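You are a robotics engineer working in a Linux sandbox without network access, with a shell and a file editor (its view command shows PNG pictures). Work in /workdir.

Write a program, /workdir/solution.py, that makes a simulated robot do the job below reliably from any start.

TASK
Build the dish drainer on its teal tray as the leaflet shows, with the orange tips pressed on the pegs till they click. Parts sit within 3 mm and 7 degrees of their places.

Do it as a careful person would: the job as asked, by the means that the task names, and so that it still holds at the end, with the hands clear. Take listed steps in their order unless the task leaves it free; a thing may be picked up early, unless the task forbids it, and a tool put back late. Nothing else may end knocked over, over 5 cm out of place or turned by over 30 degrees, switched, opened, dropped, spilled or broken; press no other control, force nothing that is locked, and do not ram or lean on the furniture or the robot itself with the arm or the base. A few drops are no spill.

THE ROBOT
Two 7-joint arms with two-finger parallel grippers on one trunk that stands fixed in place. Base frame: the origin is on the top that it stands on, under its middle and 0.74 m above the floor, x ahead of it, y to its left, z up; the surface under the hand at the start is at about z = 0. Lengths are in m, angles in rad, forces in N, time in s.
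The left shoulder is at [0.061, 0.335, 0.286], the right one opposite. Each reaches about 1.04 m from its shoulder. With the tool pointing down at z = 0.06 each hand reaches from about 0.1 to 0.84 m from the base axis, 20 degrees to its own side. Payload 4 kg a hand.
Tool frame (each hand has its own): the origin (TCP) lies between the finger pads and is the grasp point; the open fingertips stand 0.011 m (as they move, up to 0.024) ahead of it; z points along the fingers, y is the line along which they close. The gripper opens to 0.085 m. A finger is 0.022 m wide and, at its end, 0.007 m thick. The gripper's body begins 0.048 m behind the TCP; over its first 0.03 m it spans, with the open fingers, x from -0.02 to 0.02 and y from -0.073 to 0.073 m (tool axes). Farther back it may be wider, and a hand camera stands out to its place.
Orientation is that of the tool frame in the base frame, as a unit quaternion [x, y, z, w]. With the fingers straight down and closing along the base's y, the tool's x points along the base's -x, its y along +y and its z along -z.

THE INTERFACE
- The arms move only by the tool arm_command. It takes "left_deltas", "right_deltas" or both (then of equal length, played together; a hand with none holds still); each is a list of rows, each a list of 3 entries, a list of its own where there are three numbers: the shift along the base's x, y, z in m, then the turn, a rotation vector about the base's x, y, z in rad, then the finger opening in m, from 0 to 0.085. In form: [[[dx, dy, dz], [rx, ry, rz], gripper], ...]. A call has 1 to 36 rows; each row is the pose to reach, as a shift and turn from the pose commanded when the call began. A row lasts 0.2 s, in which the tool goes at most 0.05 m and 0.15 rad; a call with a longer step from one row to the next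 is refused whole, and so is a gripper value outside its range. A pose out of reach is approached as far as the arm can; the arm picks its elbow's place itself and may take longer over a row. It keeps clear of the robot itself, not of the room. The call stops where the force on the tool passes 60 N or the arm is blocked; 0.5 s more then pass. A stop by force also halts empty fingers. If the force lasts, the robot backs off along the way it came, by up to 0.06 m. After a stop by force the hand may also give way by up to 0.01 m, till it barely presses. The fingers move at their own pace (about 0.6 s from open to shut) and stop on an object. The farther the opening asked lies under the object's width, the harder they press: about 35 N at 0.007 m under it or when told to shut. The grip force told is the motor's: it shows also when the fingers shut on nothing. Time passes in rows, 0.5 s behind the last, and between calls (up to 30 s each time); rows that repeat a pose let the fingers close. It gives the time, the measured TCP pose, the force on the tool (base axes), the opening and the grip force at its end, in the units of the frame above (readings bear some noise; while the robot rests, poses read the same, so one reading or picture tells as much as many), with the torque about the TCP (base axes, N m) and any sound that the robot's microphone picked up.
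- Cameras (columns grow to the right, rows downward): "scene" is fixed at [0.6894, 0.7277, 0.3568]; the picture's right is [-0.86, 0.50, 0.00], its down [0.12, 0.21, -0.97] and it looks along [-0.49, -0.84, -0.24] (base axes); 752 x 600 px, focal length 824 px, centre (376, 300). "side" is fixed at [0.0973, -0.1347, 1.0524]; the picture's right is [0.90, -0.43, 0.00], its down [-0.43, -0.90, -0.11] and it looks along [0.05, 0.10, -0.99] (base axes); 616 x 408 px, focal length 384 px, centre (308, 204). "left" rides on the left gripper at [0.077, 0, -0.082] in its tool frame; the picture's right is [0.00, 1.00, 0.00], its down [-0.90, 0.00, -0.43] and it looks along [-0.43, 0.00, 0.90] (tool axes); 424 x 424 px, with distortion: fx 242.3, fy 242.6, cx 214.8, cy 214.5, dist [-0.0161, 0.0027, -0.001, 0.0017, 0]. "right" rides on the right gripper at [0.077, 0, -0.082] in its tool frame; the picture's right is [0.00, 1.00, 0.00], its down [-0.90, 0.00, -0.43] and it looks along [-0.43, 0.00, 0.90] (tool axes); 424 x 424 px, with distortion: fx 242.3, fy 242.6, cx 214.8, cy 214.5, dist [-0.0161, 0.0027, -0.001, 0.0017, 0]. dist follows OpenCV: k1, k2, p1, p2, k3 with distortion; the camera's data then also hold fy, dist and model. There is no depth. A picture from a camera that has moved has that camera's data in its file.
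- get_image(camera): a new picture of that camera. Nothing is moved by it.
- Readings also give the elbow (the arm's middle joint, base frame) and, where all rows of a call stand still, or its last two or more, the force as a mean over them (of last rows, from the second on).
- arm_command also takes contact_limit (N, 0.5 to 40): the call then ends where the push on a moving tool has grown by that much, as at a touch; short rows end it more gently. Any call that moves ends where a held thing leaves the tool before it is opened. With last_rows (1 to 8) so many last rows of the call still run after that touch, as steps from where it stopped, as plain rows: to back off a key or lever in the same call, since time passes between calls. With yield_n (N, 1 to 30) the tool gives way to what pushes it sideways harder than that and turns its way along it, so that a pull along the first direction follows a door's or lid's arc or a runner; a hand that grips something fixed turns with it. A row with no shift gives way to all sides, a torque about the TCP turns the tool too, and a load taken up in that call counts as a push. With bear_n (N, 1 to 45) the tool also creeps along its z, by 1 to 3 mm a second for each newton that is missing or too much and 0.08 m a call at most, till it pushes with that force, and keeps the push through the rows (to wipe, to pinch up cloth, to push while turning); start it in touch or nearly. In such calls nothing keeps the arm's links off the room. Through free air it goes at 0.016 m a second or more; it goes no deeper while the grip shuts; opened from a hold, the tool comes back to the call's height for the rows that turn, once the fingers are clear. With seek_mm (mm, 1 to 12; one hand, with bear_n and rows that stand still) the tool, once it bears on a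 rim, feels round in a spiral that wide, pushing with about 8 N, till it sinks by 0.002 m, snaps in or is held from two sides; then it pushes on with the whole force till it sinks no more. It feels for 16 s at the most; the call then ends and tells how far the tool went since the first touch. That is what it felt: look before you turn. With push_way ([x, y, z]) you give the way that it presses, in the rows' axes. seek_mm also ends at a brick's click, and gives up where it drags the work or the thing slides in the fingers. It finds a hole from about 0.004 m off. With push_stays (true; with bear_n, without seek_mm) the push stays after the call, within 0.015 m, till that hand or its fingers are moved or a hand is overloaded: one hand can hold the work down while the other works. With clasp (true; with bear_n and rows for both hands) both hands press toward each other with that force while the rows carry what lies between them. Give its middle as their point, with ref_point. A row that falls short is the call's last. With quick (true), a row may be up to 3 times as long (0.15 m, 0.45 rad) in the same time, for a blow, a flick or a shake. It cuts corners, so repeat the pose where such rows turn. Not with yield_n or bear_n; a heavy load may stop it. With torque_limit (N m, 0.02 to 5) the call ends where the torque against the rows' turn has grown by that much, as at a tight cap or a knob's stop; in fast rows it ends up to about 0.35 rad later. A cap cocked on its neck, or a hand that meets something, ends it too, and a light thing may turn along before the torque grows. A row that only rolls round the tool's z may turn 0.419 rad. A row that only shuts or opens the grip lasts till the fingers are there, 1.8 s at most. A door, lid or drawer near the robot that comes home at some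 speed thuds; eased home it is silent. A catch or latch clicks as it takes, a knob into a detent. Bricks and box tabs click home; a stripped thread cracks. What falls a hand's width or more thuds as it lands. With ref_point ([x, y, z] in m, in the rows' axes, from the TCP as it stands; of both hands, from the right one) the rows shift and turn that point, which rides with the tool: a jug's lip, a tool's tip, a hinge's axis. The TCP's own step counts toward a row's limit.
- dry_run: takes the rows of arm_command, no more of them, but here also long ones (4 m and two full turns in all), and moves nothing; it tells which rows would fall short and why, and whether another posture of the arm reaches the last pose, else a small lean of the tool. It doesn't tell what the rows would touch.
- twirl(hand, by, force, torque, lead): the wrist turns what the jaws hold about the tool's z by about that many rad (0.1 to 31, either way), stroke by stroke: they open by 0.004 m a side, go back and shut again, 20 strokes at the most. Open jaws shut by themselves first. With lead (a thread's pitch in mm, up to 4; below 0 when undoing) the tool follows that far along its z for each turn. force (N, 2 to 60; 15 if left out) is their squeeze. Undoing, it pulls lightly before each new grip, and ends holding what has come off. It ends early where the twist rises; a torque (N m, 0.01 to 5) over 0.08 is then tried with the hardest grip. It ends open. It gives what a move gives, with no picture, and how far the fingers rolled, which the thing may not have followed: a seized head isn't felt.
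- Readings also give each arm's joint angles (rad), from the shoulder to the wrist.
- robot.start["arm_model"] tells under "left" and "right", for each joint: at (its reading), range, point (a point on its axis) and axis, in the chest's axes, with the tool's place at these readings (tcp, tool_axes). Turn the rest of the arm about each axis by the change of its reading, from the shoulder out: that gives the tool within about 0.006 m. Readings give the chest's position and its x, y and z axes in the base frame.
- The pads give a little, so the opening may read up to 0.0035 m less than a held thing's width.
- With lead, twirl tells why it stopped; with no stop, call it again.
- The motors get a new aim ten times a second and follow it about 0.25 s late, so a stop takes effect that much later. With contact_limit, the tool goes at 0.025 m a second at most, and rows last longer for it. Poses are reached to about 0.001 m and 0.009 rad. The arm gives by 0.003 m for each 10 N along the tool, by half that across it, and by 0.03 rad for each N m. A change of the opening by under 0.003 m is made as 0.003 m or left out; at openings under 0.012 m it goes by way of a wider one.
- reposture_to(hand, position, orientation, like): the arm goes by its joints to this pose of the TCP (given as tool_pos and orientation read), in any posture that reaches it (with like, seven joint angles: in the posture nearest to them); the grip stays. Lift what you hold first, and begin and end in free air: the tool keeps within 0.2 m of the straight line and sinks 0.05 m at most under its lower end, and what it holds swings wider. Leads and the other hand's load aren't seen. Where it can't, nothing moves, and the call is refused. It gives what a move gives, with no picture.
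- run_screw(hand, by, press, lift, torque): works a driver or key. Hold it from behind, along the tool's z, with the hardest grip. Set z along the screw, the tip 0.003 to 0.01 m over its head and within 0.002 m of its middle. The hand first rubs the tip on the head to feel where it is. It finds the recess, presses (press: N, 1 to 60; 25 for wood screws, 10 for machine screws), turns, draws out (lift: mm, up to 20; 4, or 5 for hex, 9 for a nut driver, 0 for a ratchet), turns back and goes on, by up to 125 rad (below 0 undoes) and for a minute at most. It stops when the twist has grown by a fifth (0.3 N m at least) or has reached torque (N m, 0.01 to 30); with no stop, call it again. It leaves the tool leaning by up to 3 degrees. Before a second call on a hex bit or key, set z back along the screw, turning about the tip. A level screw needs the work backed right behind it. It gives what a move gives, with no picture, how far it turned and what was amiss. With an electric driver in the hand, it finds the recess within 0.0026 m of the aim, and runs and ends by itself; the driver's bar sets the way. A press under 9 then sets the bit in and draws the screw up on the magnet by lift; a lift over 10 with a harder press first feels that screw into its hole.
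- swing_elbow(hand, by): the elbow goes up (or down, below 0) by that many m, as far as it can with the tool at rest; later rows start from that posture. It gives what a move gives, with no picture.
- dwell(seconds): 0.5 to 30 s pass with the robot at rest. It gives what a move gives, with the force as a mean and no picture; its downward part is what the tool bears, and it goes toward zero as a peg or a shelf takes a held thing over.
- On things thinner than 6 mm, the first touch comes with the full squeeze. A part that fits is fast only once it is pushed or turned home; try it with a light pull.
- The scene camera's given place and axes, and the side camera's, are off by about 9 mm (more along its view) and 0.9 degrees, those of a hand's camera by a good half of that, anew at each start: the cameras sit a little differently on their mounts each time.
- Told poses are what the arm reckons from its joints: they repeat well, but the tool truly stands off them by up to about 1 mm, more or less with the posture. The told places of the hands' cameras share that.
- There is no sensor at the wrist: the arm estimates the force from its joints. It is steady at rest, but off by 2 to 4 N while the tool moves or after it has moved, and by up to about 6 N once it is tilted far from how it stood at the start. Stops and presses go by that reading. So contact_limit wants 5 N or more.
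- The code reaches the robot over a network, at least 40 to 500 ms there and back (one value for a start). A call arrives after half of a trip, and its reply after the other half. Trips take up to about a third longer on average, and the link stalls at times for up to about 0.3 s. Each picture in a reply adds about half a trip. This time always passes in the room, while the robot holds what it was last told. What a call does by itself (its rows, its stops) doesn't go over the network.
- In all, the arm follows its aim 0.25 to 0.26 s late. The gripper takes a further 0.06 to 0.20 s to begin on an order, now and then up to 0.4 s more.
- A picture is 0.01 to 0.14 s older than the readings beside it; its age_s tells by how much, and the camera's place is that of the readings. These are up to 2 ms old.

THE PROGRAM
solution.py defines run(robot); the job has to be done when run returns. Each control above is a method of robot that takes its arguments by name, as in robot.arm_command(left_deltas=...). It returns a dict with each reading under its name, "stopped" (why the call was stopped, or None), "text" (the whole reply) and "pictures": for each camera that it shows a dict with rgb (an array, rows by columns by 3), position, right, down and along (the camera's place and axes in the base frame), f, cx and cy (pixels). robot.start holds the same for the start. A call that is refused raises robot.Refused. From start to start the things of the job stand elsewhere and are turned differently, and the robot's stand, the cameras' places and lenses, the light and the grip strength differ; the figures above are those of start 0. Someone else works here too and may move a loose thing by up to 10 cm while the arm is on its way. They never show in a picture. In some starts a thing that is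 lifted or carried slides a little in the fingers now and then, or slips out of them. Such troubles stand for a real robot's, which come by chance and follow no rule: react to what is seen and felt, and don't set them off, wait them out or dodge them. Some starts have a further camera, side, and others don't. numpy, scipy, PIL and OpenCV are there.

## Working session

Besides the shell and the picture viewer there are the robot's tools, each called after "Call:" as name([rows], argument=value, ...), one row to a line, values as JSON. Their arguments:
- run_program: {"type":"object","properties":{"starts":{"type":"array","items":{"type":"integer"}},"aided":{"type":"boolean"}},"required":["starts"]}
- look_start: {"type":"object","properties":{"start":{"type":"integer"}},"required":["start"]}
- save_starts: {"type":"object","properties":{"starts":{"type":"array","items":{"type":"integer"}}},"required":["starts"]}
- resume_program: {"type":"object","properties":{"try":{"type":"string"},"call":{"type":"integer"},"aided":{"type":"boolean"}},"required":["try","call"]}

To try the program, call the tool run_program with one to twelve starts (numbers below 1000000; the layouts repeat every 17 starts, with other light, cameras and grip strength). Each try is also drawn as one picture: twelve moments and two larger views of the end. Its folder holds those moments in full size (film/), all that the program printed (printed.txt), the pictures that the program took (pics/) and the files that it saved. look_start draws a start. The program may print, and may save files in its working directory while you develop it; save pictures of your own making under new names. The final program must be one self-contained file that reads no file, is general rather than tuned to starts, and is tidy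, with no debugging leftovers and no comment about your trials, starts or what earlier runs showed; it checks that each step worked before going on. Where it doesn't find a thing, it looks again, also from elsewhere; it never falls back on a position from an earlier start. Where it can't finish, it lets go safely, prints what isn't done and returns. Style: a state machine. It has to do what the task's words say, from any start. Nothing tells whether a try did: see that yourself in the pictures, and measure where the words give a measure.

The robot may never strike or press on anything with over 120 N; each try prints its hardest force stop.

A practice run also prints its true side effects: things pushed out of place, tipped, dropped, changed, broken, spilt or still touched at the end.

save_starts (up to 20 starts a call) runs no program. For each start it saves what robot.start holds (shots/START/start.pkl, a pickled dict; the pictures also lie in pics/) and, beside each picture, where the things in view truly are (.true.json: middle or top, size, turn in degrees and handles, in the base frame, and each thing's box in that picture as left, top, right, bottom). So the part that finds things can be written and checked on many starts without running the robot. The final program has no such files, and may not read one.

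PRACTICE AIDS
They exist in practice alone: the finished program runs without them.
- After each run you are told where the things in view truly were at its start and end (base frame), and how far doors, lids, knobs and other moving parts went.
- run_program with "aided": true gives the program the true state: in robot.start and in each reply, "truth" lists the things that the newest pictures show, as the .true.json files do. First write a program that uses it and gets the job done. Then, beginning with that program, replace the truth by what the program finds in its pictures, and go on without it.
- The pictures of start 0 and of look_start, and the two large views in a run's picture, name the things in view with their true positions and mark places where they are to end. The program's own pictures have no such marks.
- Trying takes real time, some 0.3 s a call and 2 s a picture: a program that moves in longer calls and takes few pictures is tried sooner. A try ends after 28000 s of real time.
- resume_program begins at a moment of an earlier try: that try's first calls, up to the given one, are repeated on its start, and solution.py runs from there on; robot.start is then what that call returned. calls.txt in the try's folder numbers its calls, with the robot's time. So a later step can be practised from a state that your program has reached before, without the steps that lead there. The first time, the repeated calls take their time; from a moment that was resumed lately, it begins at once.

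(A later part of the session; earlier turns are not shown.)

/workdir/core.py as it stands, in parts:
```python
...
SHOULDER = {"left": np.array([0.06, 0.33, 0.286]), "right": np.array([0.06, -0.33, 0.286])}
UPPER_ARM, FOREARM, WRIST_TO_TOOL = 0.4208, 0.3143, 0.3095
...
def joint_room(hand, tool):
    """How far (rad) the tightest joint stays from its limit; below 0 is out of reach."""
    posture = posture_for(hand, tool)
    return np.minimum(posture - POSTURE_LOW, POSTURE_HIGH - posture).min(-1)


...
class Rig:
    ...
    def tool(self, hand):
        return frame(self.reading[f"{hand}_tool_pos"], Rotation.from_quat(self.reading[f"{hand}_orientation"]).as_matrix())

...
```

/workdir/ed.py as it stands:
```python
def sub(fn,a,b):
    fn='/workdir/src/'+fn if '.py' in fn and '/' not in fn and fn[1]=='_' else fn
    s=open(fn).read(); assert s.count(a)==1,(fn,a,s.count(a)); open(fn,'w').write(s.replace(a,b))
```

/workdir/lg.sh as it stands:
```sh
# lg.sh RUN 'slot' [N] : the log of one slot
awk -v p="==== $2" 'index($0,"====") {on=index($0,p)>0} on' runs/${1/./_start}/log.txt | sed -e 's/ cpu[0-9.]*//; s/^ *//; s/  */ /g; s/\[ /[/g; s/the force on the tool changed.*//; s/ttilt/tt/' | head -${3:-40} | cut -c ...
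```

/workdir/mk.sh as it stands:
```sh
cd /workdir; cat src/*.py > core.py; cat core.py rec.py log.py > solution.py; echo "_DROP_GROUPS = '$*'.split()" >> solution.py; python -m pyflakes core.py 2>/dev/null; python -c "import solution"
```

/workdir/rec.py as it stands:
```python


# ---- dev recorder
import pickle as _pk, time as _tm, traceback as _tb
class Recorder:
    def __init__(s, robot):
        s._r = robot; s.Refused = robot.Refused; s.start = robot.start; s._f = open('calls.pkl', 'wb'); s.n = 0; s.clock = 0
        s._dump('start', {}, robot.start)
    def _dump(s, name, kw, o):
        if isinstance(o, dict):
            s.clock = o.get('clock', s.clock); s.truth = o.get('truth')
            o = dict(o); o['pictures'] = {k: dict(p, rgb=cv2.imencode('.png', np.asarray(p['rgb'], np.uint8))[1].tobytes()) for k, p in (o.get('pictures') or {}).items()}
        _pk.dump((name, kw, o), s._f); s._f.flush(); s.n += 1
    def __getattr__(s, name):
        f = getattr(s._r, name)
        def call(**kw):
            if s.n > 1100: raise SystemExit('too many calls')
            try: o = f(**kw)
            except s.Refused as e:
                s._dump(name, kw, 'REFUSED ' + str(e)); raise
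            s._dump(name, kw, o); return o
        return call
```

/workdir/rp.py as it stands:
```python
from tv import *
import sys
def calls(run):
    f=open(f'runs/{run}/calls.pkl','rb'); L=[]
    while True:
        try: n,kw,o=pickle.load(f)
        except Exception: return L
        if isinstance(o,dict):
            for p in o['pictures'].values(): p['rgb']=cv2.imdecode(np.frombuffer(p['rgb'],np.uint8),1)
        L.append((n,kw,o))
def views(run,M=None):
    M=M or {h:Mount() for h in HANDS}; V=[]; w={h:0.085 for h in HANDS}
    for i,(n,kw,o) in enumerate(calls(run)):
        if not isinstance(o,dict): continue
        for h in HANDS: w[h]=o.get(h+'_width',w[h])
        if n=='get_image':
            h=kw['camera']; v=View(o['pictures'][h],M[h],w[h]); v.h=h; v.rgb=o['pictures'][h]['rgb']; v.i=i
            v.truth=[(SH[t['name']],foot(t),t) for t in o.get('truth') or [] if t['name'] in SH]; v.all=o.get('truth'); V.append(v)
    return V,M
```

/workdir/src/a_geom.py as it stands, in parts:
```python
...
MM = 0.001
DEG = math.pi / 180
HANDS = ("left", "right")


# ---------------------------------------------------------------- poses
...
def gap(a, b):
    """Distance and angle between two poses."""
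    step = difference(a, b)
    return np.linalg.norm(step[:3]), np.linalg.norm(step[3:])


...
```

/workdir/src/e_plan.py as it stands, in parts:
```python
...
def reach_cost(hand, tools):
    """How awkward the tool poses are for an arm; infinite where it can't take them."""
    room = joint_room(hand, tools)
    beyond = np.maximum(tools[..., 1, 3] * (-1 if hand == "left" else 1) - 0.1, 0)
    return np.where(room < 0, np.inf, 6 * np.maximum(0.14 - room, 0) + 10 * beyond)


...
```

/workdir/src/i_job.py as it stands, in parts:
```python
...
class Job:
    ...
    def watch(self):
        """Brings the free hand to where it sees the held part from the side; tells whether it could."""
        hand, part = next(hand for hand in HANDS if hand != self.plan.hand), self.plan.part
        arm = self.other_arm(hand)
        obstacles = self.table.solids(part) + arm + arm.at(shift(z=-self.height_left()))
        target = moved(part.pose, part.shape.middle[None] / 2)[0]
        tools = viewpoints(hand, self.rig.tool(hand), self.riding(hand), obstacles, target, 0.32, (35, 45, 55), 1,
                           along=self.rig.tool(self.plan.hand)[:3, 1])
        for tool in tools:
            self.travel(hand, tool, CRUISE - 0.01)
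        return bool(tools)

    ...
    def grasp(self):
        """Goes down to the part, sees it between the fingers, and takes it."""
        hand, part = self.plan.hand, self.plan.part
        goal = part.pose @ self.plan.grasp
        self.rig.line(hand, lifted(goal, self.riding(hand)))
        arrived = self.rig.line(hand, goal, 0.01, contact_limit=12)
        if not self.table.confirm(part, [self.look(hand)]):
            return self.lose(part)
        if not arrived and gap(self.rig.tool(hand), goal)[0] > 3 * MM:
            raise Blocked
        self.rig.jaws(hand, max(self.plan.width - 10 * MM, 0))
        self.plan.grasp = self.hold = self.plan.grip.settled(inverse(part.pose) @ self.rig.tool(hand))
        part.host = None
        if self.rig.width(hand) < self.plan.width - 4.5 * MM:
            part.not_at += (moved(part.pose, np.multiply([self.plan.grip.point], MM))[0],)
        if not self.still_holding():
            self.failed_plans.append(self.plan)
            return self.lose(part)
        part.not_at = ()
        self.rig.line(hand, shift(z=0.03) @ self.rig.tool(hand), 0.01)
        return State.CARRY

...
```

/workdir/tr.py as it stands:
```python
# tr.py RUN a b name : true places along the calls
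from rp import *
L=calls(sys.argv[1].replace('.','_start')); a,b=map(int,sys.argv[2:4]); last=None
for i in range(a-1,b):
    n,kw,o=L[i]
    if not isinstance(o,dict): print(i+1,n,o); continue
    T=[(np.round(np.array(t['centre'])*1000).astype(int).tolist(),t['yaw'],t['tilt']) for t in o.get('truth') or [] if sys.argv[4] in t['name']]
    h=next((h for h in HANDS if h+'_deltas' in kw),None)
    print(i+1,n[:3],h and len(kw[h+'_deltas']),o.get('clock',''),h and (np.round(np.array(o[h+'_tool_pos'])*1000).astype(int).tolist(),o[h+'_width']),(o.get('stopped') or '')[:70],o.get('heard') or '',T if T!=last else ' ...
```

Call:
run_program(starts=[8,9], aided=true)

```text
start 8: the program ran to its end; ended at 846 s after 337 calls; force stops 0; side effects: drainer cup was dropped, not set down; picture: runs/016_start8/film.png
truly, at the start (base frame, m): drainer tray middle [0.229, 0.151, 0.017], turned -90.0 degrees; plate hoop middle [0.261, 0.498, 0.053], turned -117.0 degrees; plate hoop middle [0.243, 0.462, 0.053], turned -117.0 degrees; plate hoop middle [0.226, 0.426, 0.053], turned -117.0 degrees; plate hoop middle [0.208, 0.391, 0.053], turned -117.0 degrees; cup peg middle [0.086, -0.195, 0.061], turned -83.0 degrees; cup peg middle [0.129, -0.19, 0.061], turned -83.0 degrees; cup peg middle [0.173, -0.185, 0.061], turned -83.0 degrees; cutlery cup middle [0.206, -0.075, 0.039], turned 165.0 degrees; cup divider middle [0.219, -0.179, 0.055], turned -83.0 degrees; peg tip middle [0.012, 0.083, 0.009], turned -3.0 degrees; peg tip middle [0.374, 0.144, 0.009], turned 172.0 degrees; peg tip middle [0.329, -0.096, 0.009], turned 18.0 degrees; dish drainer leaflet middle [0.514, 0.102, 0.133], turned -93.0 degrees; tile shard middle [0.355, -0.324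, 0.007], turned -38.0 degrees; hoop block middle [0.235, 0.444, 0.013], turned -117.0 degrees
truly, at the end (base frame, m): drainer tray middle [0.229, 0.151, 0.017], turned -90.0 degrees; plate hoop middle [0.229, 0.259, 0.059], turned -90.0 degrees; plate hoop middle [0.229, 0.227, 0.059], turned -90.0 degrees; plate hoop middle [0.229, 0.195, 0.059], turned -90.0 degrees; plate hoop middle [0.229, 0.163, 0.059], turned -90.0 degrees; cup peg middle [0.086, -0.195, 0.061], turned -83.0 degrees; cup peg middle [0.129, -0.19, 0.061], turned -83.0 degrees; cup peg middle [0.173, -0.185, 0.061], turned -83.0 degrees; cutlery cup middle [0.255, 0.055, 0.053], turned -90.0 degrees; cup divider middle [0.219, -0.179, 0.055], turned -83.0 degrees; peg tip middle [0.012, 0.083, 0.009], turned -3.0 degrees; peg tip middle [0.374, 0.144, 0.009], turned 172.0 degrees; peg tip middle [0.337, -0.097, 0.009], turned 15.0 degrees; dish drainer leaflet middle [0.514, 0.102, 0.133], turned -93.0 degrees; peg block middle [0.153, -0.187, 0.014], turned -83.0 degrees; hoop block middle [0.235, 0.444, 0.013], turned -117.0 degrees
t846 [cutlery cup] DROP, DROP, grasp>lost cup, DROP, set down, set down, DROP, DROP, set down, DROP, set down

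start 9: the program ran to its end; ended at 550 s after 188 calls; force stops 0; side effects: none; picture: runs/016_start9/film.png
truly, at the start (base frame, m): drainer tray middle [0.284, -0.008, 0.017], turned -79.0 degrees; plate hoop middle [0.202, 0.379, 0.053], turned -104.0 degrees; plate hoop middle [0.193, 0.34, 0.053], turned -104.0 degrees; plate hoop middle [0.184, 0.301, 0.053], turned -104.0 degrees; plate hoop middle [0.174, 0.262, 0.053], turned -104.0 degrees; cup peg middle [0.217, -0.3, 0.061], turned -62.0 degrees; cup peg middle [0.256, -0.279, 0.061], turned -62.0 degrees; cup peg middle [0.294, -0.258, 0.061], turned -62.0 degrees; cutlery cup middle [0.561, -0.269, 0.039], turned 166.0 degrees; cup divider middle [0.335, -0.237, 0.055], turned -62.0 degrees; peg tip middle [0.441, -0.225, 0.009], turned 26.0 degrees; peg tip middle [0.291, 0.323, 0.009], turned -113.0 degrees; peg tip middle [0.11, 0.037, 0.009], turned 42.0 degrees; dish drainer leaflet middle [0.566, 0.038, 0.133], turned -94.0 degrees; tile shard middle [0.405, -0.423, 0.007], turned -38.0 degrees; peg block middle [0.277, -0.268, 0.014], turned -62.0 degrees
truly, at the end (base frame, m): drainer tray middle [0.284, -0.008, 0.017], turned -79.0 degrees; plate hoop middle [0.263, 0.098, 0.059], turned -79.0 degrees; plate hoop middle [0.276, 0.036, 0.059], turned -79.0 degrees; plate hoop middle [0.282, 0.004, 0.059], turned -79.0 degrees; plate hoop middle [0.269, 0.067, 0.059], turned -79.0 degrees; cup peg middle [0.217, -0.3, 0.061], turned -62.0 degrees; cup peg middle [0.256, -0.279, 0.061], turned -62.0 degrees; cup peg middle [0.294, -0.258, 0.061], turned -62.0 degrees; cutlery cup middle [0.138, -0.2, 0.027], turned 180.0 degrees; cup divider middle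 [0.335, -0.237, 0.055], turned -62.0 degrees; peg tip middle [0.494, -0.218, 0.009], turned 28.0 degrees; peg tip middle [0.291, 0.323, 0.009], turned -113.0 degrees; peg tip middle [0.11, 0.037, 0.009], turned 42.0 degrees; peg block middle [0.277, -0.268, 0.014], turned -62.0 degrees; tile shard middle [0.22, -0.421, 0.007], turned -94.0 degrees; tile shard middle [0.307, -0.423, 0.007], turned -120.0 degrees
t550 [cutlery cup] DROP, set down, approach!, approach!, grasp!, set down, ABORT
```

```bash
cd /workdir; cat > lc.sh <<'E'
# lc.sh RUN slot [N] : condensed log of one slot
bash lg.sh "$1" "$2" 400 ${4:-150} | grep -Ev 'tray ok|stand ok|^grasp -> CARRY|^approach -> GRASP|^find ->|^recover -> FIND|^carry -> (SET|ALIGN)|^carry RAISED|^set_down ->|^left |^release ->' | sed -e 's/choose -> APPROACH//; s/==== //; s/ |.* err/ err/' | head -${3:-60}
E
bash lc.sh 016.8 cutlery 90 | grep -Ev "cup ok|held cup"; echo; bash lc.sh 016.9 cutlery
```

```text
 #120 t261 cutlery cup left lean 0 w54 cost 0.2 at [206. -75. 0.] tilt 0.5
DROPPED at row 5 of 17
#140 rediscover cup True v4 q0.84 e297 [221. -52. 39.] t0 err [0.2 -0.1 0. ] tt 0
 #140 t298 cutlery cup left lean 0 w54 cost 0.1 at [221. -52. 0.] tilt 0.0
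DROPPED at row 1 of 16
#160 rediscover cup True v4 q0.88 e315 [222. -53. 39.] t0 err [1. 0.6 0. ] tt 0
 #160 t353 cutlery cup left lean 0 w54 cost 0.1 at [222. -53. 0.] tilt 0.0
#165 play [12] off [0.1 -0.3 23.8] F[2.3, -0.4, 3.7] w67.9 
#166 cup NO v1 q0.23 s132 d[6.1 -3.5 -0.3] r1.1 tilt 0.1 err [57.2 -3. 0.2] tt 0
grasp -> FIND #166 t382 
#176 rediscover cup True v4 q0.86 e287 [172. -54. 39.] t0 err [0.6 0.1 0. ] tt 0
 #176 t403 cutlery cup left lean 0 w54 cost 0.1 at [172. -54. 0.] tilt 0.0
DROPPED at row 9 of 15
#197 rediscover cup True v4 q0.79 e238 [280. -70. 27.] t89 err [0.9 -1. 0. ] tt 90
 #197 t459 cutlery cup left ASIDE 90.0 lean 90 w68 cost 11.5 at [291. -107. 27.] tilt 90.0
#209 play [7] off [0.3 0.1 3.5] F[-0.9, -0.1, -0.2] w67.9 
 #211 t510 cutlery cup left ASIDE 0.0 lean 60 w68 cost 4.5 at [200. -60. 28.] tilt 90.0
#222 play [7] off [0. -0.2 5.2] F[-1.5, 2.1, 2.1] w67.9 
 #224 t543 cutlery cup left lean 0 w54 cost 0.3 at [139. -61. 2.] tilt 0.1
DROPPED at row 12 of 19
#245 rediscover cup True v4 q0.84 e268 [208. -107. 34.] t90 err [0.4 -0.4 0. ] tt 
 #245 t585 cutlery cup right lean -50 w54 cost 7.8 at [214. -146. 34.] tilt 90.0
DROPPED at row 2 of 26
#270 rediscover cup True v4 q0.73 e193 [153. -52. 34.] t90 err [-0.5 0.8 0. ] tt 90
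 #270 t655 cutlery cup right ASIDE 90.0 lean 105 w54 cost 8.9 at [137. -16. 34.] tilt 90.0
#281 play [7] off [0. -0.2 4.3] F[1.7, 0.8, 1.7] w55.2 
 #283 t705 cutlery cup right lean -40 w54 cost 4.4 at [339. -162. 35.] tilt 90.1
DROPPED at row 10 of 42
#305 rediscover cup True v4 q0.74 e217 [272. -86. 34.] t89 err [-0.2 0.3 0. ] tt 90
 #305 t752 cutlery cup right ASIDE 90.0 lean 105 w54 cost 9.0 at [280. -48. 34.] tilt 90.0
#316 play [7] off [-0.5 -0.2 3.1] F[0.8, -0.1, 1.1] w55.2 
 #318 t804 cutlery cup right lean -40 w54 cost 4.4 at [339. -161. 35.] tilt 90.7
align -> INSERT #334 t839 misfit [-0. -0.2 15.7] lean 0.2 w54.0
#335 play [7] off [0.5 0.3 4.9] F[1.1, 1.4, -0.1] w54.0 
insert -> PRESS #335 t843 left -0.0
press -> RELEASE #335 t843 left -0.0
check -> CHOOSE #338 t846 misfit [0.1 -0.2 0.6] lean 0.6 w62.8

 #119 t312 cutlery cup right lean 0 w54 cost 0.8 at [561. -269. -1.] tilt 0.5
#124 cup ok v1 q0.85 s122 d[-0.6 0.4 1.4] r0.6 tilt 0.1 err [-0.9 0.2 0.6] tt 0
#127 cup ok v1 q0.67 s141 d[0.3 0.6 0.2] r0.5 tilt 0.5 err [-0.6 0.4 0.8] tt 0
DROPPED at row 12 of 27
#143 rediscover cup True v4 q0.88 e286 [425. -198. 35.] t78 err [-1.1 0.7 0.2] tt 
 #143 t372 cutlery cup left ASIDE 90.0 lean -90 w68 cost 18.6 at [388. -207. 27.] tilt 77.6
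#149 cup ok v1 q0.78 s127 d[0.3 -0.3 -0.6] r0.6 tilt 77.1 err [-0.9 0.5 -0. ] tt 77
#152 cup ok v1 q0.68 s129 d[-0.9 -0.2 -0. ] r0.4 tilt 76.8 err [-1.8 0.2 0.1] tt 77
#158 play [7] off [-0.3 -1.1 4.5] F[-1.2, 2.1, -0.6] w68.0 
 #160 t448 cutlery cup left ASIDE 0.0 lean 68 w68 cost 6.4 at [179. -201. 29.] tilt 90.1
#162 play [] off [0.1 0.2 128.9] F[-0.5, 0.6, -2.1] w82.0 SHORT [1.592, 0.593, -0.255, 1.204, 0.524, 1 
approach RAISED Blocked() line travel 1502
recover -> CHOOSE #163 t459 
 #163 t459 cutlery cup left lean 30 w68 cost 10.0 at [179. -201. 29.] tilt 90.1
#164 play [] off [32. 0.3 119.2] F[-0.6, 0.6, -2.0] w82.0 SHORT [1.59, 0.593, -0.255, 1.204, 0.524, 1. 
approach RAISED Blocked() line travel 1502
recover -> CHOOSE #165 t466 
 #165 t466 cutlery cup right ASIDE 90.0 lean 135 w68 cost 16.0 at [179. -201. 29.] tilt 90.1
#170 cup ok v1 q0.89 s99 d[-1.8 0.5 -0.9] r0.5 tilt 90.0 err [-0. 0.5 0.8] tt 90
#172 play [12] off [0. -0.6 3.1] F[-4.0, 0.4, 2.1] w82.0 
#173 cup ok v1 q0.73 s59 d[0.5 -0.2 0.5] r0.1 tilt 90.0 err [0.5 0.4 1.4] tt 90
grasp RAISED Blocked() line grasp 1779
recover -> CHOOSE #174 t500 
 #174 t500 cutlery cup left ASIDE 90.0 lean -90 w68 cost 17.8 at [177. -201. 28.] tilt 90.0
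#179 cup ok v1 q0.77 s125 d[-1. -0.2 -1.9] r0.7 tilt 89.3 err [-0.5 0.1 -0.1] tt 90
#182 cup ok v1 q0.65 s128 d[2. 0.3 0.6] r0.4 tilt 89.6 err [1.5 0.3 0.4] tt 90
#187 play [7] off [-0.5 0.3 3.5] F[-1.0, 0.9, 0.0] w68.0 
```

```bash
cd /workdir; ls runs/016_start8; python - <<'E'
from rp import *
L=calls('016_start9')
for i in (161,163): print(L[i][2]['text'][:900].replace('\n',' | '),'\n')
L=calls('016_start8')
for i,(n,kw,o) in enumerate(L):
    if isinstance(o,dict) and (o.get('heard') or o.get('stopped') and 'force' not in o['stopped']): print(i+1,o.get('clock'),o.get('heard'),(o.get('stopped') or '')[:80])
E
python tr.py 016.8 332 338 "cutlery" | cut -c1-150
```

```text
calls.pkl
calls.txt
film
film.png
finds.pkl
fits.pkl
log.txt
pics
printed.txt
solution.py
states.pkl
clock: 457.5 | left_tool_pos: [0.0924, -0.2001, 0.2846] | left_orientation: [0.981, -0.002, 0.194, 0.0] | left_force: [-0.5, 0.6, -2.1] | left_wrist_torque: [-0.05, -0.25, 0.15] | left_width: 0.082 | left_finger_force: 0.0 | left_joint angles: [1.592, 0.593, -0.255, 1.204, 0.524, 1.473, -1.888] | left_elbow: [0.0611, 0.0958, 0.636] | left hand out of reach, approached as far as the arm can: row 12 (row 12: the arm would meet the other arm; short by 0.033 m and 0.0 rad) | right_tool_pos: [0.2401, -0.5601, 0.35] | right_orientation: [0.766, -0.643, 0.001, 0.0] | right_force: [-0.9, 0.8, 0.4] | right_wrist_torque: [-0.03, -0.18, 0.03] | right_width: 0.0848 | right_finger_force: 0.0 | right_joint angles: [-0.949, -0.045, -0.033, 1.765, -0.002, 1.421, -0.482] | right_elbow: [0.0439, -0.3178, 0.7059] | left joints allow a turn about the tool's z of: [5.236, -1.396] | chest position: [0.0002, 0.0, 0.2857] | chest axes: [[1.0, 0.0, 0. 

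clock: 465.0 | left_tool_pos: [0.0924, -0.2, 0.2845] | left_orientation: [0.981, -0.003, 0.194, 0.0] | left_force: [-0.6, 0.6, -2.0] | left_wrist_torque: [-0.06, -0.25, 0.15] | left_width: 0.082 | left_finger_force: 0.1 | left_joint angles: [1.59, 0.593, -0.255, 1.204, 0.524, 1.473, -1.888] | left_elbow: [0.0611, 0.0958, 0.636] | left hand out of reach, approached as far as the arm can: row 3 (row 3: the arm would meet the other arm; short by 0.028 m and 0.122 rad) | right_tool_pos: [0.2401, -0.5601, 0.35] | right_orientation: [0.766, -0.643, 0.001, 0.0] | right_force: [-1.0, 0.8, 0.3] | right_wrist_torque: [-0.05, -0.17, 0.03] | right_width: 0.0848 | right_finger_force: 0.0 | right_joint angles: [-0.949, -0.045, -0.033, 1.765, -0.002, 1.421, -0.482] | right_elbow: [0.0439, -0.3178, 0.7059] | left joints allow a turn about the tool's z of: [5.236, -1.396] | chest position: [0.0002, 0.0, 0.2857] | chest axes: [[1.0, 0.0, 0.0],  

128 277.0 thud 
185 439.2 thud 
232 561.2 thud 
258 632.3 thud 
292 726.6 thud 
332 get None  None   [([253, 55, 84], -90.0, 1)]
333 arm 3 839.3 ([259, 55, 97], 0.054)   [([254, 54, 69], -90.0, 1)]
334 get None  None   
335 arm 9 842.8 ([260, 55, 82], 0.054) stopped in row 9 (right hand): the force on the tool changed by as muc  [([255, 55, 53], -90.0, 0)]
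336 arm 2 844.0 ([260, 55, 82], 0.0628)   
337 arm 7 846.1 ([260, 55, 161], 0.0628)   
338 get None  None   
```

```bash
cd /workdir; python - <<'E'
from ed import sub
sub('e_plan.py','''    room = joint_room(hand, tools)
    beyond = np.maximum(tools[..., 1, 3] * (-1 if hand == "left" else 1) - 0.1, 0)
    return np.where(room < 0, np.inf, 6 * np.maximum(0.14 - room, 0) + 10 * beyond)
''','''    room, wrist = joint_room(hand, tools), tools[..., :2, 3] - WRIST_TO_TOOL * tools[..., :2, 2]
    beyond = np.maximum(tools[..., 1, 3] * (-1 if hand == "left" else 1) - 0.1, 0)
    crossed = (np.linalg.norm(wrist - SHOULDER[OTHER[hand]][:2], axis=-1) < 0.2) | ((beyond > 0) & (wrist[..., 0] < 0.08))
    return np.where((room < 0) | crossed, np.inf, 6 * np.maximum(0.14 - room, 0) + 10 * beyond)
''')
sub('a_geom.py','HANDS = ("left", "right")\n','HANDS = ("left", "right")\nOTHER = {"left": "right", "right": "left"}\n')
sub('i_job.py',"hand, part = next(hand for hand in HANDS if hand != self.plan.hand), self.plan.part","hand, part = OTHER[self.plan.hand], self.plan.part")
sub('i_job.py',"gap(self.rig.tool(hand), goal)[0] > 3 * MM:","gap(self.rig.tool(hand), goal)[0] > 4 * MM:")
E
sh mk.sh; sed -n 1,40p t17.py
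```

```text
# which leans are possible at each seat
from t16 import *
def one(a):
    s,name,wide=a; T,sl,p=world(s,name); O=T.solids(p); seat=sl.base.part.pose@sl.seat
    core.POSTURE_LOW[3],core.POSTURE_HIGH[3]=(-wide,wide)
    G,grips,costs=grasps_of(p.shape); spins=turn("z", np.linspace(0, 2 * math.pi, min(KINDS[p.shape].turns,2), endpoint=False)); best=0
    lean=np.degrees(np.arccos(-G[:,2,2])); flat=np.ones(len(G),bool)
    if p.shape is HOOP: flat=np.abs(G[:,1,1])>0.9
    if p.shape is DIVIDER: flat=np.abs(G[:,0,1])>0.9
    for L in (68,60,53,45):
        for g in np.flatnonzero((np.abs(lean-L)<1)&flat):
            for put in seat@spins@G[g]:
                if any(np.isfinite(working_cost(h,put)) for h in HANDS) and np.isfinite(room_cost(put,grips[g].width*MM+LEAVING_PLAY,grips[g].width*MM,O)): return L
    return 0
if __name__=='__main__':
  for name in sys.argv[1:]:
    for wide in (1.4,2.0):
        with Pool(2) as P: print(name,wide,P.map(one,[(s,name,wide) for s in range(17)],1))
```

Call:
run_program(starts=[27,28,29,30], aided=true)

```text
start 27: the program ran to its end; ended at 635 s after 306 calls; force stops 0; side effects: none; picture: runs/017_start27/film.png
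truly, at the start (base frame, m): drainer tray middle [0.217, 0.053, 0.017], turned -109.0 degrees; plate hoop middle [0.243, 0.374, 0.053], turned -86.0 degrees; plate hoop middle [0.246, 0.334, 0.053], turned -86.0 degrees; plate hoop middle [0.249, 0.294, 0.053], turned -86.0 degrees; plate hoop middle [0.252, 0.254, 0.053], turned -86.0 degrees; cup peg middle [0.18, -0.299, 0.061], turned -95.0 degrees; cup peg middle [0.224, -0.302, 0.061], turned -95.0 degrees; cup peg middle [0.268, -0.306, 0.061], turned -95.0 degrees; cutlery cup middle [0.208, -0.185, 0.039], turned 118.0 degrees; cup divider middle [0.314, -0.31, 0.055], turned -95.0 degrees; peg tip middle [0.44, 0.216, 0.009], turned 124.0 degrees; peg tip middle [0.349, 0.317, 0.009], turned 114.0 degrees; peg tip middle [0.375, -0.122, 0.009], turned -126.0 degrees; dish drainer leaflet middle [0.51, -0.029, 0.133], turned -88.0 degrees; tile shard middle [0.405, -0.424, 0.007], turned -38.0 degrees; tile shard middle [0.307, -0.423, 0.007], turned -120.0 degrees
truly, at the end (base frame, m): drainer tray middle [0.217, 0.053, 0.017], turned -109.0 degrees; plate hoop middle [0.231, 0.095, 0.059], turned -109.0 degrees; plate hoop middle [0.22, 0.065, 0.059], turned -109.0 degrees; plate hoop middle [0.241, 0.125, 0.059], turned -109.0 degrees; plate hoop middle [0.251, 0.155, 0.059], turned -109.0 degrees; cup peg middle [0.165, 0.033, 0.067], turned 25.0 degrees; cup peg middle [0.146, -0.024, 0.067], turned 8.0 degrees; cup peg middle [0.245, 0.005, 0.067], turned -18.0 degrees; cutlery cup middle [0.211, -0.046, 0.053], turned 71.0 degrees; cup divider middle [0.211, -0.046, 0.065], turned -109.0 degrees; peg tip middle [0.165, 0.033, 0.116], turned 58.0 degrees; peg tip middle [0.146, -0.024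, 0.116], turned 30.0 degrees; peg tip middle [0.245, 0.005, 0.116], turned -98.0 degrees; tile shard middle [0.215, -0.519, 0.007], turned -37.0 degrees; tile shard middle [0.306, -0.519, 0.007], turned -94.0 degrees; trivet frame middle [0.28, -0.69, 0.01], turned -90.0 degrees
The dish drainer is built.
t635 [cutlery cup] watch

start 28: the program ran to its end; ended at 578 s after 309 calls; force stops 0; side effects: none; picture: runs/017_start28/film.png
truly, at the start (base frame, m): drainer tray middle [0.261, 0.034, 0.017], turned 58.0 degrees; plate hoop middle [0.336, 0.344, 0.053], turned -86.0 degrees; plate hoop middle [0.339, 0.304, 0.053], turned -86.0 degrees; plate hoop middle [0.341, 0.264, 0.053], turned -86.0 degrees; plate hoop middle [0.344, 0.224, 0.053], turned -86.0 degrees; cup peg middle [0.342, -0.23, 0.061], turned -98.0 degrees; cup peg middle [0.386, -0.236, 0.061], turned -98.0 degrees; cup peg middle [0.429, -0.243, 0.061], turned -98.0 degrees; cutlery cup middle [0.131, -0.187, 0.039], turned -29.0 degrees; cup divider middle [0.475, -0.25, 0.055], turned -98.0 degrees; peg tip middle [0.451, -0.124, 0.009], turned -103.0 degrees; peg tip middle [0.431, 0.028, 0.009], turned 64.0 degrees; peg tip middle [0.224, -0.173, 0.009], turned -82.0 degrees; dish drainer leaflet middle [0.586, 0.125, 0.133], turned -95.0 degrees; tile shard middle [0.455, -0.423, 0.007], turned -38.0 degrees; tile shard middle [0.447, -0.516, 0.007], turned -100.0 degrees
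truly, at the end (base frame, m): drainer tray middle [0.261, 0.034, 0.017], turned 57.0 degrees; plate hoop middle [0.255, 0.023, 0.059], turned -123.0 degrees; plate hoop middle [0.238, -0.004, 0.059], turned -123.0 degrees; plate hoop middle [0.221, -0.031, 0.059], turned -123.0 degrees; plate hoop middle [0.204, -0.057, 0.059], turned -122.0 degrees; cup peg middle [0.316, 0.041, 0.067], turned -63.0 degrees; cup peg middle [0.348, 0.092, 0.067], turned -122.0 degrees; cup peg middle [0.246, 0.086, 0.067], turned -34.0 degrees; cutlery cup middle [0.291, 0.129, 0.053], turned -123.0 degrees; cup divider middle [0.291, 0.129, 0.065], turned -122.0 degrees; peg tip middle [0.246, 0.086, 0.116], turned -62.0 degrees; peg tip middle [0.348, 0.092, 0.116], turned 77.0 degrees; peg tip middle [0.316, 0.041, 0.116], turned -68.0 degrees; tile shard middle [0.265, -0.519, 0.007], turned -37.0 degrees; tile shard middle [0.357, -0.519, 0.007], turned -94.0 degrees; tile shard middle [0.27, -0.421, 0.007], turned -94.0 degrees
The dish drainer is built.
t578 [hoop 4] insert!, watch

start 29: the program ran to its end; ended at 758 s after 379 calls; force stops 0; side effects: none; picture: runs/017_start29/film.png
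truly, at the start (base frame, m): drainer tray middle [0.338, -0.033, 0.017], turned -90.0 degrees; plate hoop middle [0.271, 0.291, 0.053], turned -95.0 degrees; plate hoop middle [0.268, 0.251, 0.053], turned -95.0 degrees; plate hoop middle [0.264, 0.211, 0.053], turned -95.0 degrees; plate hoop middle [0.261, 0.171, 0.053], turned -95.0 degrees; cup peg middle [0.226, -0.401, 0.061], turned -81.0 degrees; cup peg middle [0.269, -0.394, 0.061], turned -81.0 degrees; cup peg middle [0.313, -0.388, 0.061], turned -81.0 degrees; cutlery cup middle [0.383, -0.261, 0.039], turned -93.0 degrees; cup divider middle [0.358, -0.381, 0.055], turned -81.0 degrees; peg tip middle [0.163, 0.107, 0.009], turned -147.0 degrees; peg tip middle [0.477, -0.022, 0.009], turned -85.0 degrees; peg tip middle [0.276, -0.225, 0.009], turned -133.0 degrees; tile shard middle [0.447, -0.616, 0.007], turned -100.0 degrees; dish drainer leaflet middle [0.616, -0.073, 0.133], turned -92.0 degrees; tile shard middle [0.455, -0.523, 0.007], turned -38.0 degrees
truly, at the end (base frame, m): drainer tray middle [0.338, -0.033, 0.017], turned -90.0 degrees; plate hoop middle [0.338, -0.021, 0.059], turned -90.0 degrees; plate hoop middle [0.338, 0.012, 0.059], turned -90.0 degrees; plate hoop middle [0.338, 0.043, 0.059], turned -90.0 degrees; plate hoop middle [0.338, 0.075, 0.059], turned -90.0 degrees; cup peg middle [0.296, -0.069, 0.067], turned -110.0 degrees; cup peg middle [0.296, -0.128, 0.067], turned -40.0 degrees; cup peg middle [0.38, -0.068, 0.067], turned 11.0 degrees; cutlery cup middle [0.363, -0.128, 0.053], turned -90.0 degrees; cup divider middle [0.363, -0.128, 0.065], turned -90.0 degrees; peg tip middle [0.296, -0.128, 0.116], turned -170.0 degrees; peg tip middle [0.38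, -0.068, 0.116], turned -97.0 degrees; peg tip middle [0.296, -0.069, 0.116], turned -105.0 degrees; soap pump middle [0.375, 0.655, 0.079], turned -90.0 degrees; soap pump middle [0.435, 0.655, 0.079], turned -90.0 degrees; brush head middle [0.23, 0.655, 0.024], turned -90.0 degrees
The dish drainer is built.
t758 [cutlery cup] grasp>lost cup, [divider] watch, press!, slid, watch, slid, [peg 2] SLIP, [peg 3] insert!, watch, slid

start 30: the program ran to its end; ended at 662 s after 325 calls; force stops 0; side effects: none; picture: runs/017_start30/film.png
truly, at the start (base frame, m): drainer tray middle [0.28, 0.12, 0.017], turned -176.0 degrees; plate hoop middle [0.187, 0.367, 0.053], turned -92.0 degrees; plate hoop middle [0.185, 0.327, 0.053], turned -92.0 degrees; plate hoop middle [0.184, 0.287, 0.053], turned -92.0 degrees; plate hoop middle [0.182, 0.247, 0.053], turned -92.0 degrees; cup peg middle [0.239, -0.17, 0.061], turned -89.0 degrees; cup peg middle [0.283, -0.169, 0.061], turned -89.0 degrees; cup peg middle [0.327, -0.168, 0.061], turned -89.0 degrees; cutlery cup middle [0.198, -0.023, 0.039], turned 110.0 degrees; cup divider middle [0.373, -0.166, 0.055], turned -89.0 degrees; peg tip middle [0.252, 0.444, 0.009], turned -166.0 degrees; peg tip middle [0.421, -0.048, 0.009], turned -160.0 degrees; peg tip middle [0.214, -0.266, 0.009], turned 37.0 degrees; dish drainer leaflet middle [0.574, 0.105, 0.133], turned -91.0 degrees; tile shard middle [0.405, -0.323, 0.007], turned -38.0 degrees; peg block middle [0.307, -0.168, 0.014], turned -89.0 degrees
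truly, at the end (base frame, m): drainer tray middle [0.28, 0.12, 0.017], turned -176.0 degrees; plate hoop middle [0.324, 0.123, 0.059], turned -176.0 degrees; plate hoop middle [0.292, 0.121, 0.059], turned -176.0 degrees; plate hoop middle [0.356, 0.126, 0.059], turned 4.0 degrees; plate hoop middle [0.388, 0.128, 0.059], turned 4.0 degrees; cup peg middle [0.241, 0.159, 0.067], turned -101.0 degrees; cup peg middle [0.181, 0.155, 0.067], turned 6.0 degrees; cup peg middle [0.247, 0.075, 0.067], turned -85.0 degrees; cutlery cup middle [0.186, 0.087, 0.053], turned -176.0 degrees; cup divider middle [0.187, 0.088, 0.065], turned 4.0 degrees; peg tip middle [0.181, 0.155, 0.116], turned 111.0 degrees; peg tip middle [0.247, 0.075, 0.116], turned -141.0 degrees; peg tip middle [0.241, 0.159, 0.116], turned -20.0 degrees; trivet frame middle [0.28, -0.59, 0.01], turned -90.0 degrees; tile shard middle [0.215, -0.419, 0.007], turned -37.0 degrees; tile shard middle [0.307, -0.419, 0.007], turned -94.0 degrees
The dish drainer is built.
t662 [cutlery cup] watch, align>lost tray, watch
```

```bash
cd /workdir; ls; wc -l src/*.py; cat build.sh mk.sh; ls runs | tail -20
```

```text
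b1.py
b2.py
build.sh
cal0.npy
core.py
dev.py
ed.py
exp1.py
exp2.py
fv.py
fv2.py
fv3.py
geo.py
hand.pkl
kin.py
lc.sh
lg.sh
lib.py
log.py
m_p2.py
m_parts.py
m_tray.py
meas.py
mk.sh
mkhand.py
mont.py
p_tray.pkl
pics
rec.py
replay.py
res.py
route.pkl
rp.py
runs
short.sh
shots
slides.py
slips.py
solution.py
src
src_013
start0
summ.py
t1.py
t10.py
t11.py
t12.py
t13.py
t14.py
t15.py
t16.py
t17.py
t18.py
t19.py
t2.py
t20.py
t21.py
t3.py
t4.py
t5.py
t6.py
t7.py
t7b.py
t8.py
t9.py
th.py
th_cup.pkl
th_divider.pkl
th_hoop.pkl
th_peg.pkl
th_tip.pkl
tr.py
tv.py
v
   90 src/a_geom.py
  250 src/b_kit.py
  104 src/c_arm.py
  310 src/d_vision.py
  348 src/e_plan.py
   72 src/f_rig.py
  107 src/g_hunt.py
  149 src/h_table.py
  499 src/i_job.py
 1929 total
cd /workdir; cat src/*.py > core.py
cd /workdir; cat src/*.py > core.py; cat core.py rec.py log.py > solution.py; echo "_DROP_GROUPS = '$*'.split()" >> solution.py; python -m pyflakes core.py 2>/dev/null; python -c "import solution"
013_start1
013_start2
013_start3
013_start4
013_start5
013_start6
013_start7
014_start0
014_start2
014_start3
014_start4
015_start5
015_start7
016_start8
016_start9
017_start27
017_start28
017_start29
017_start30
rp
```

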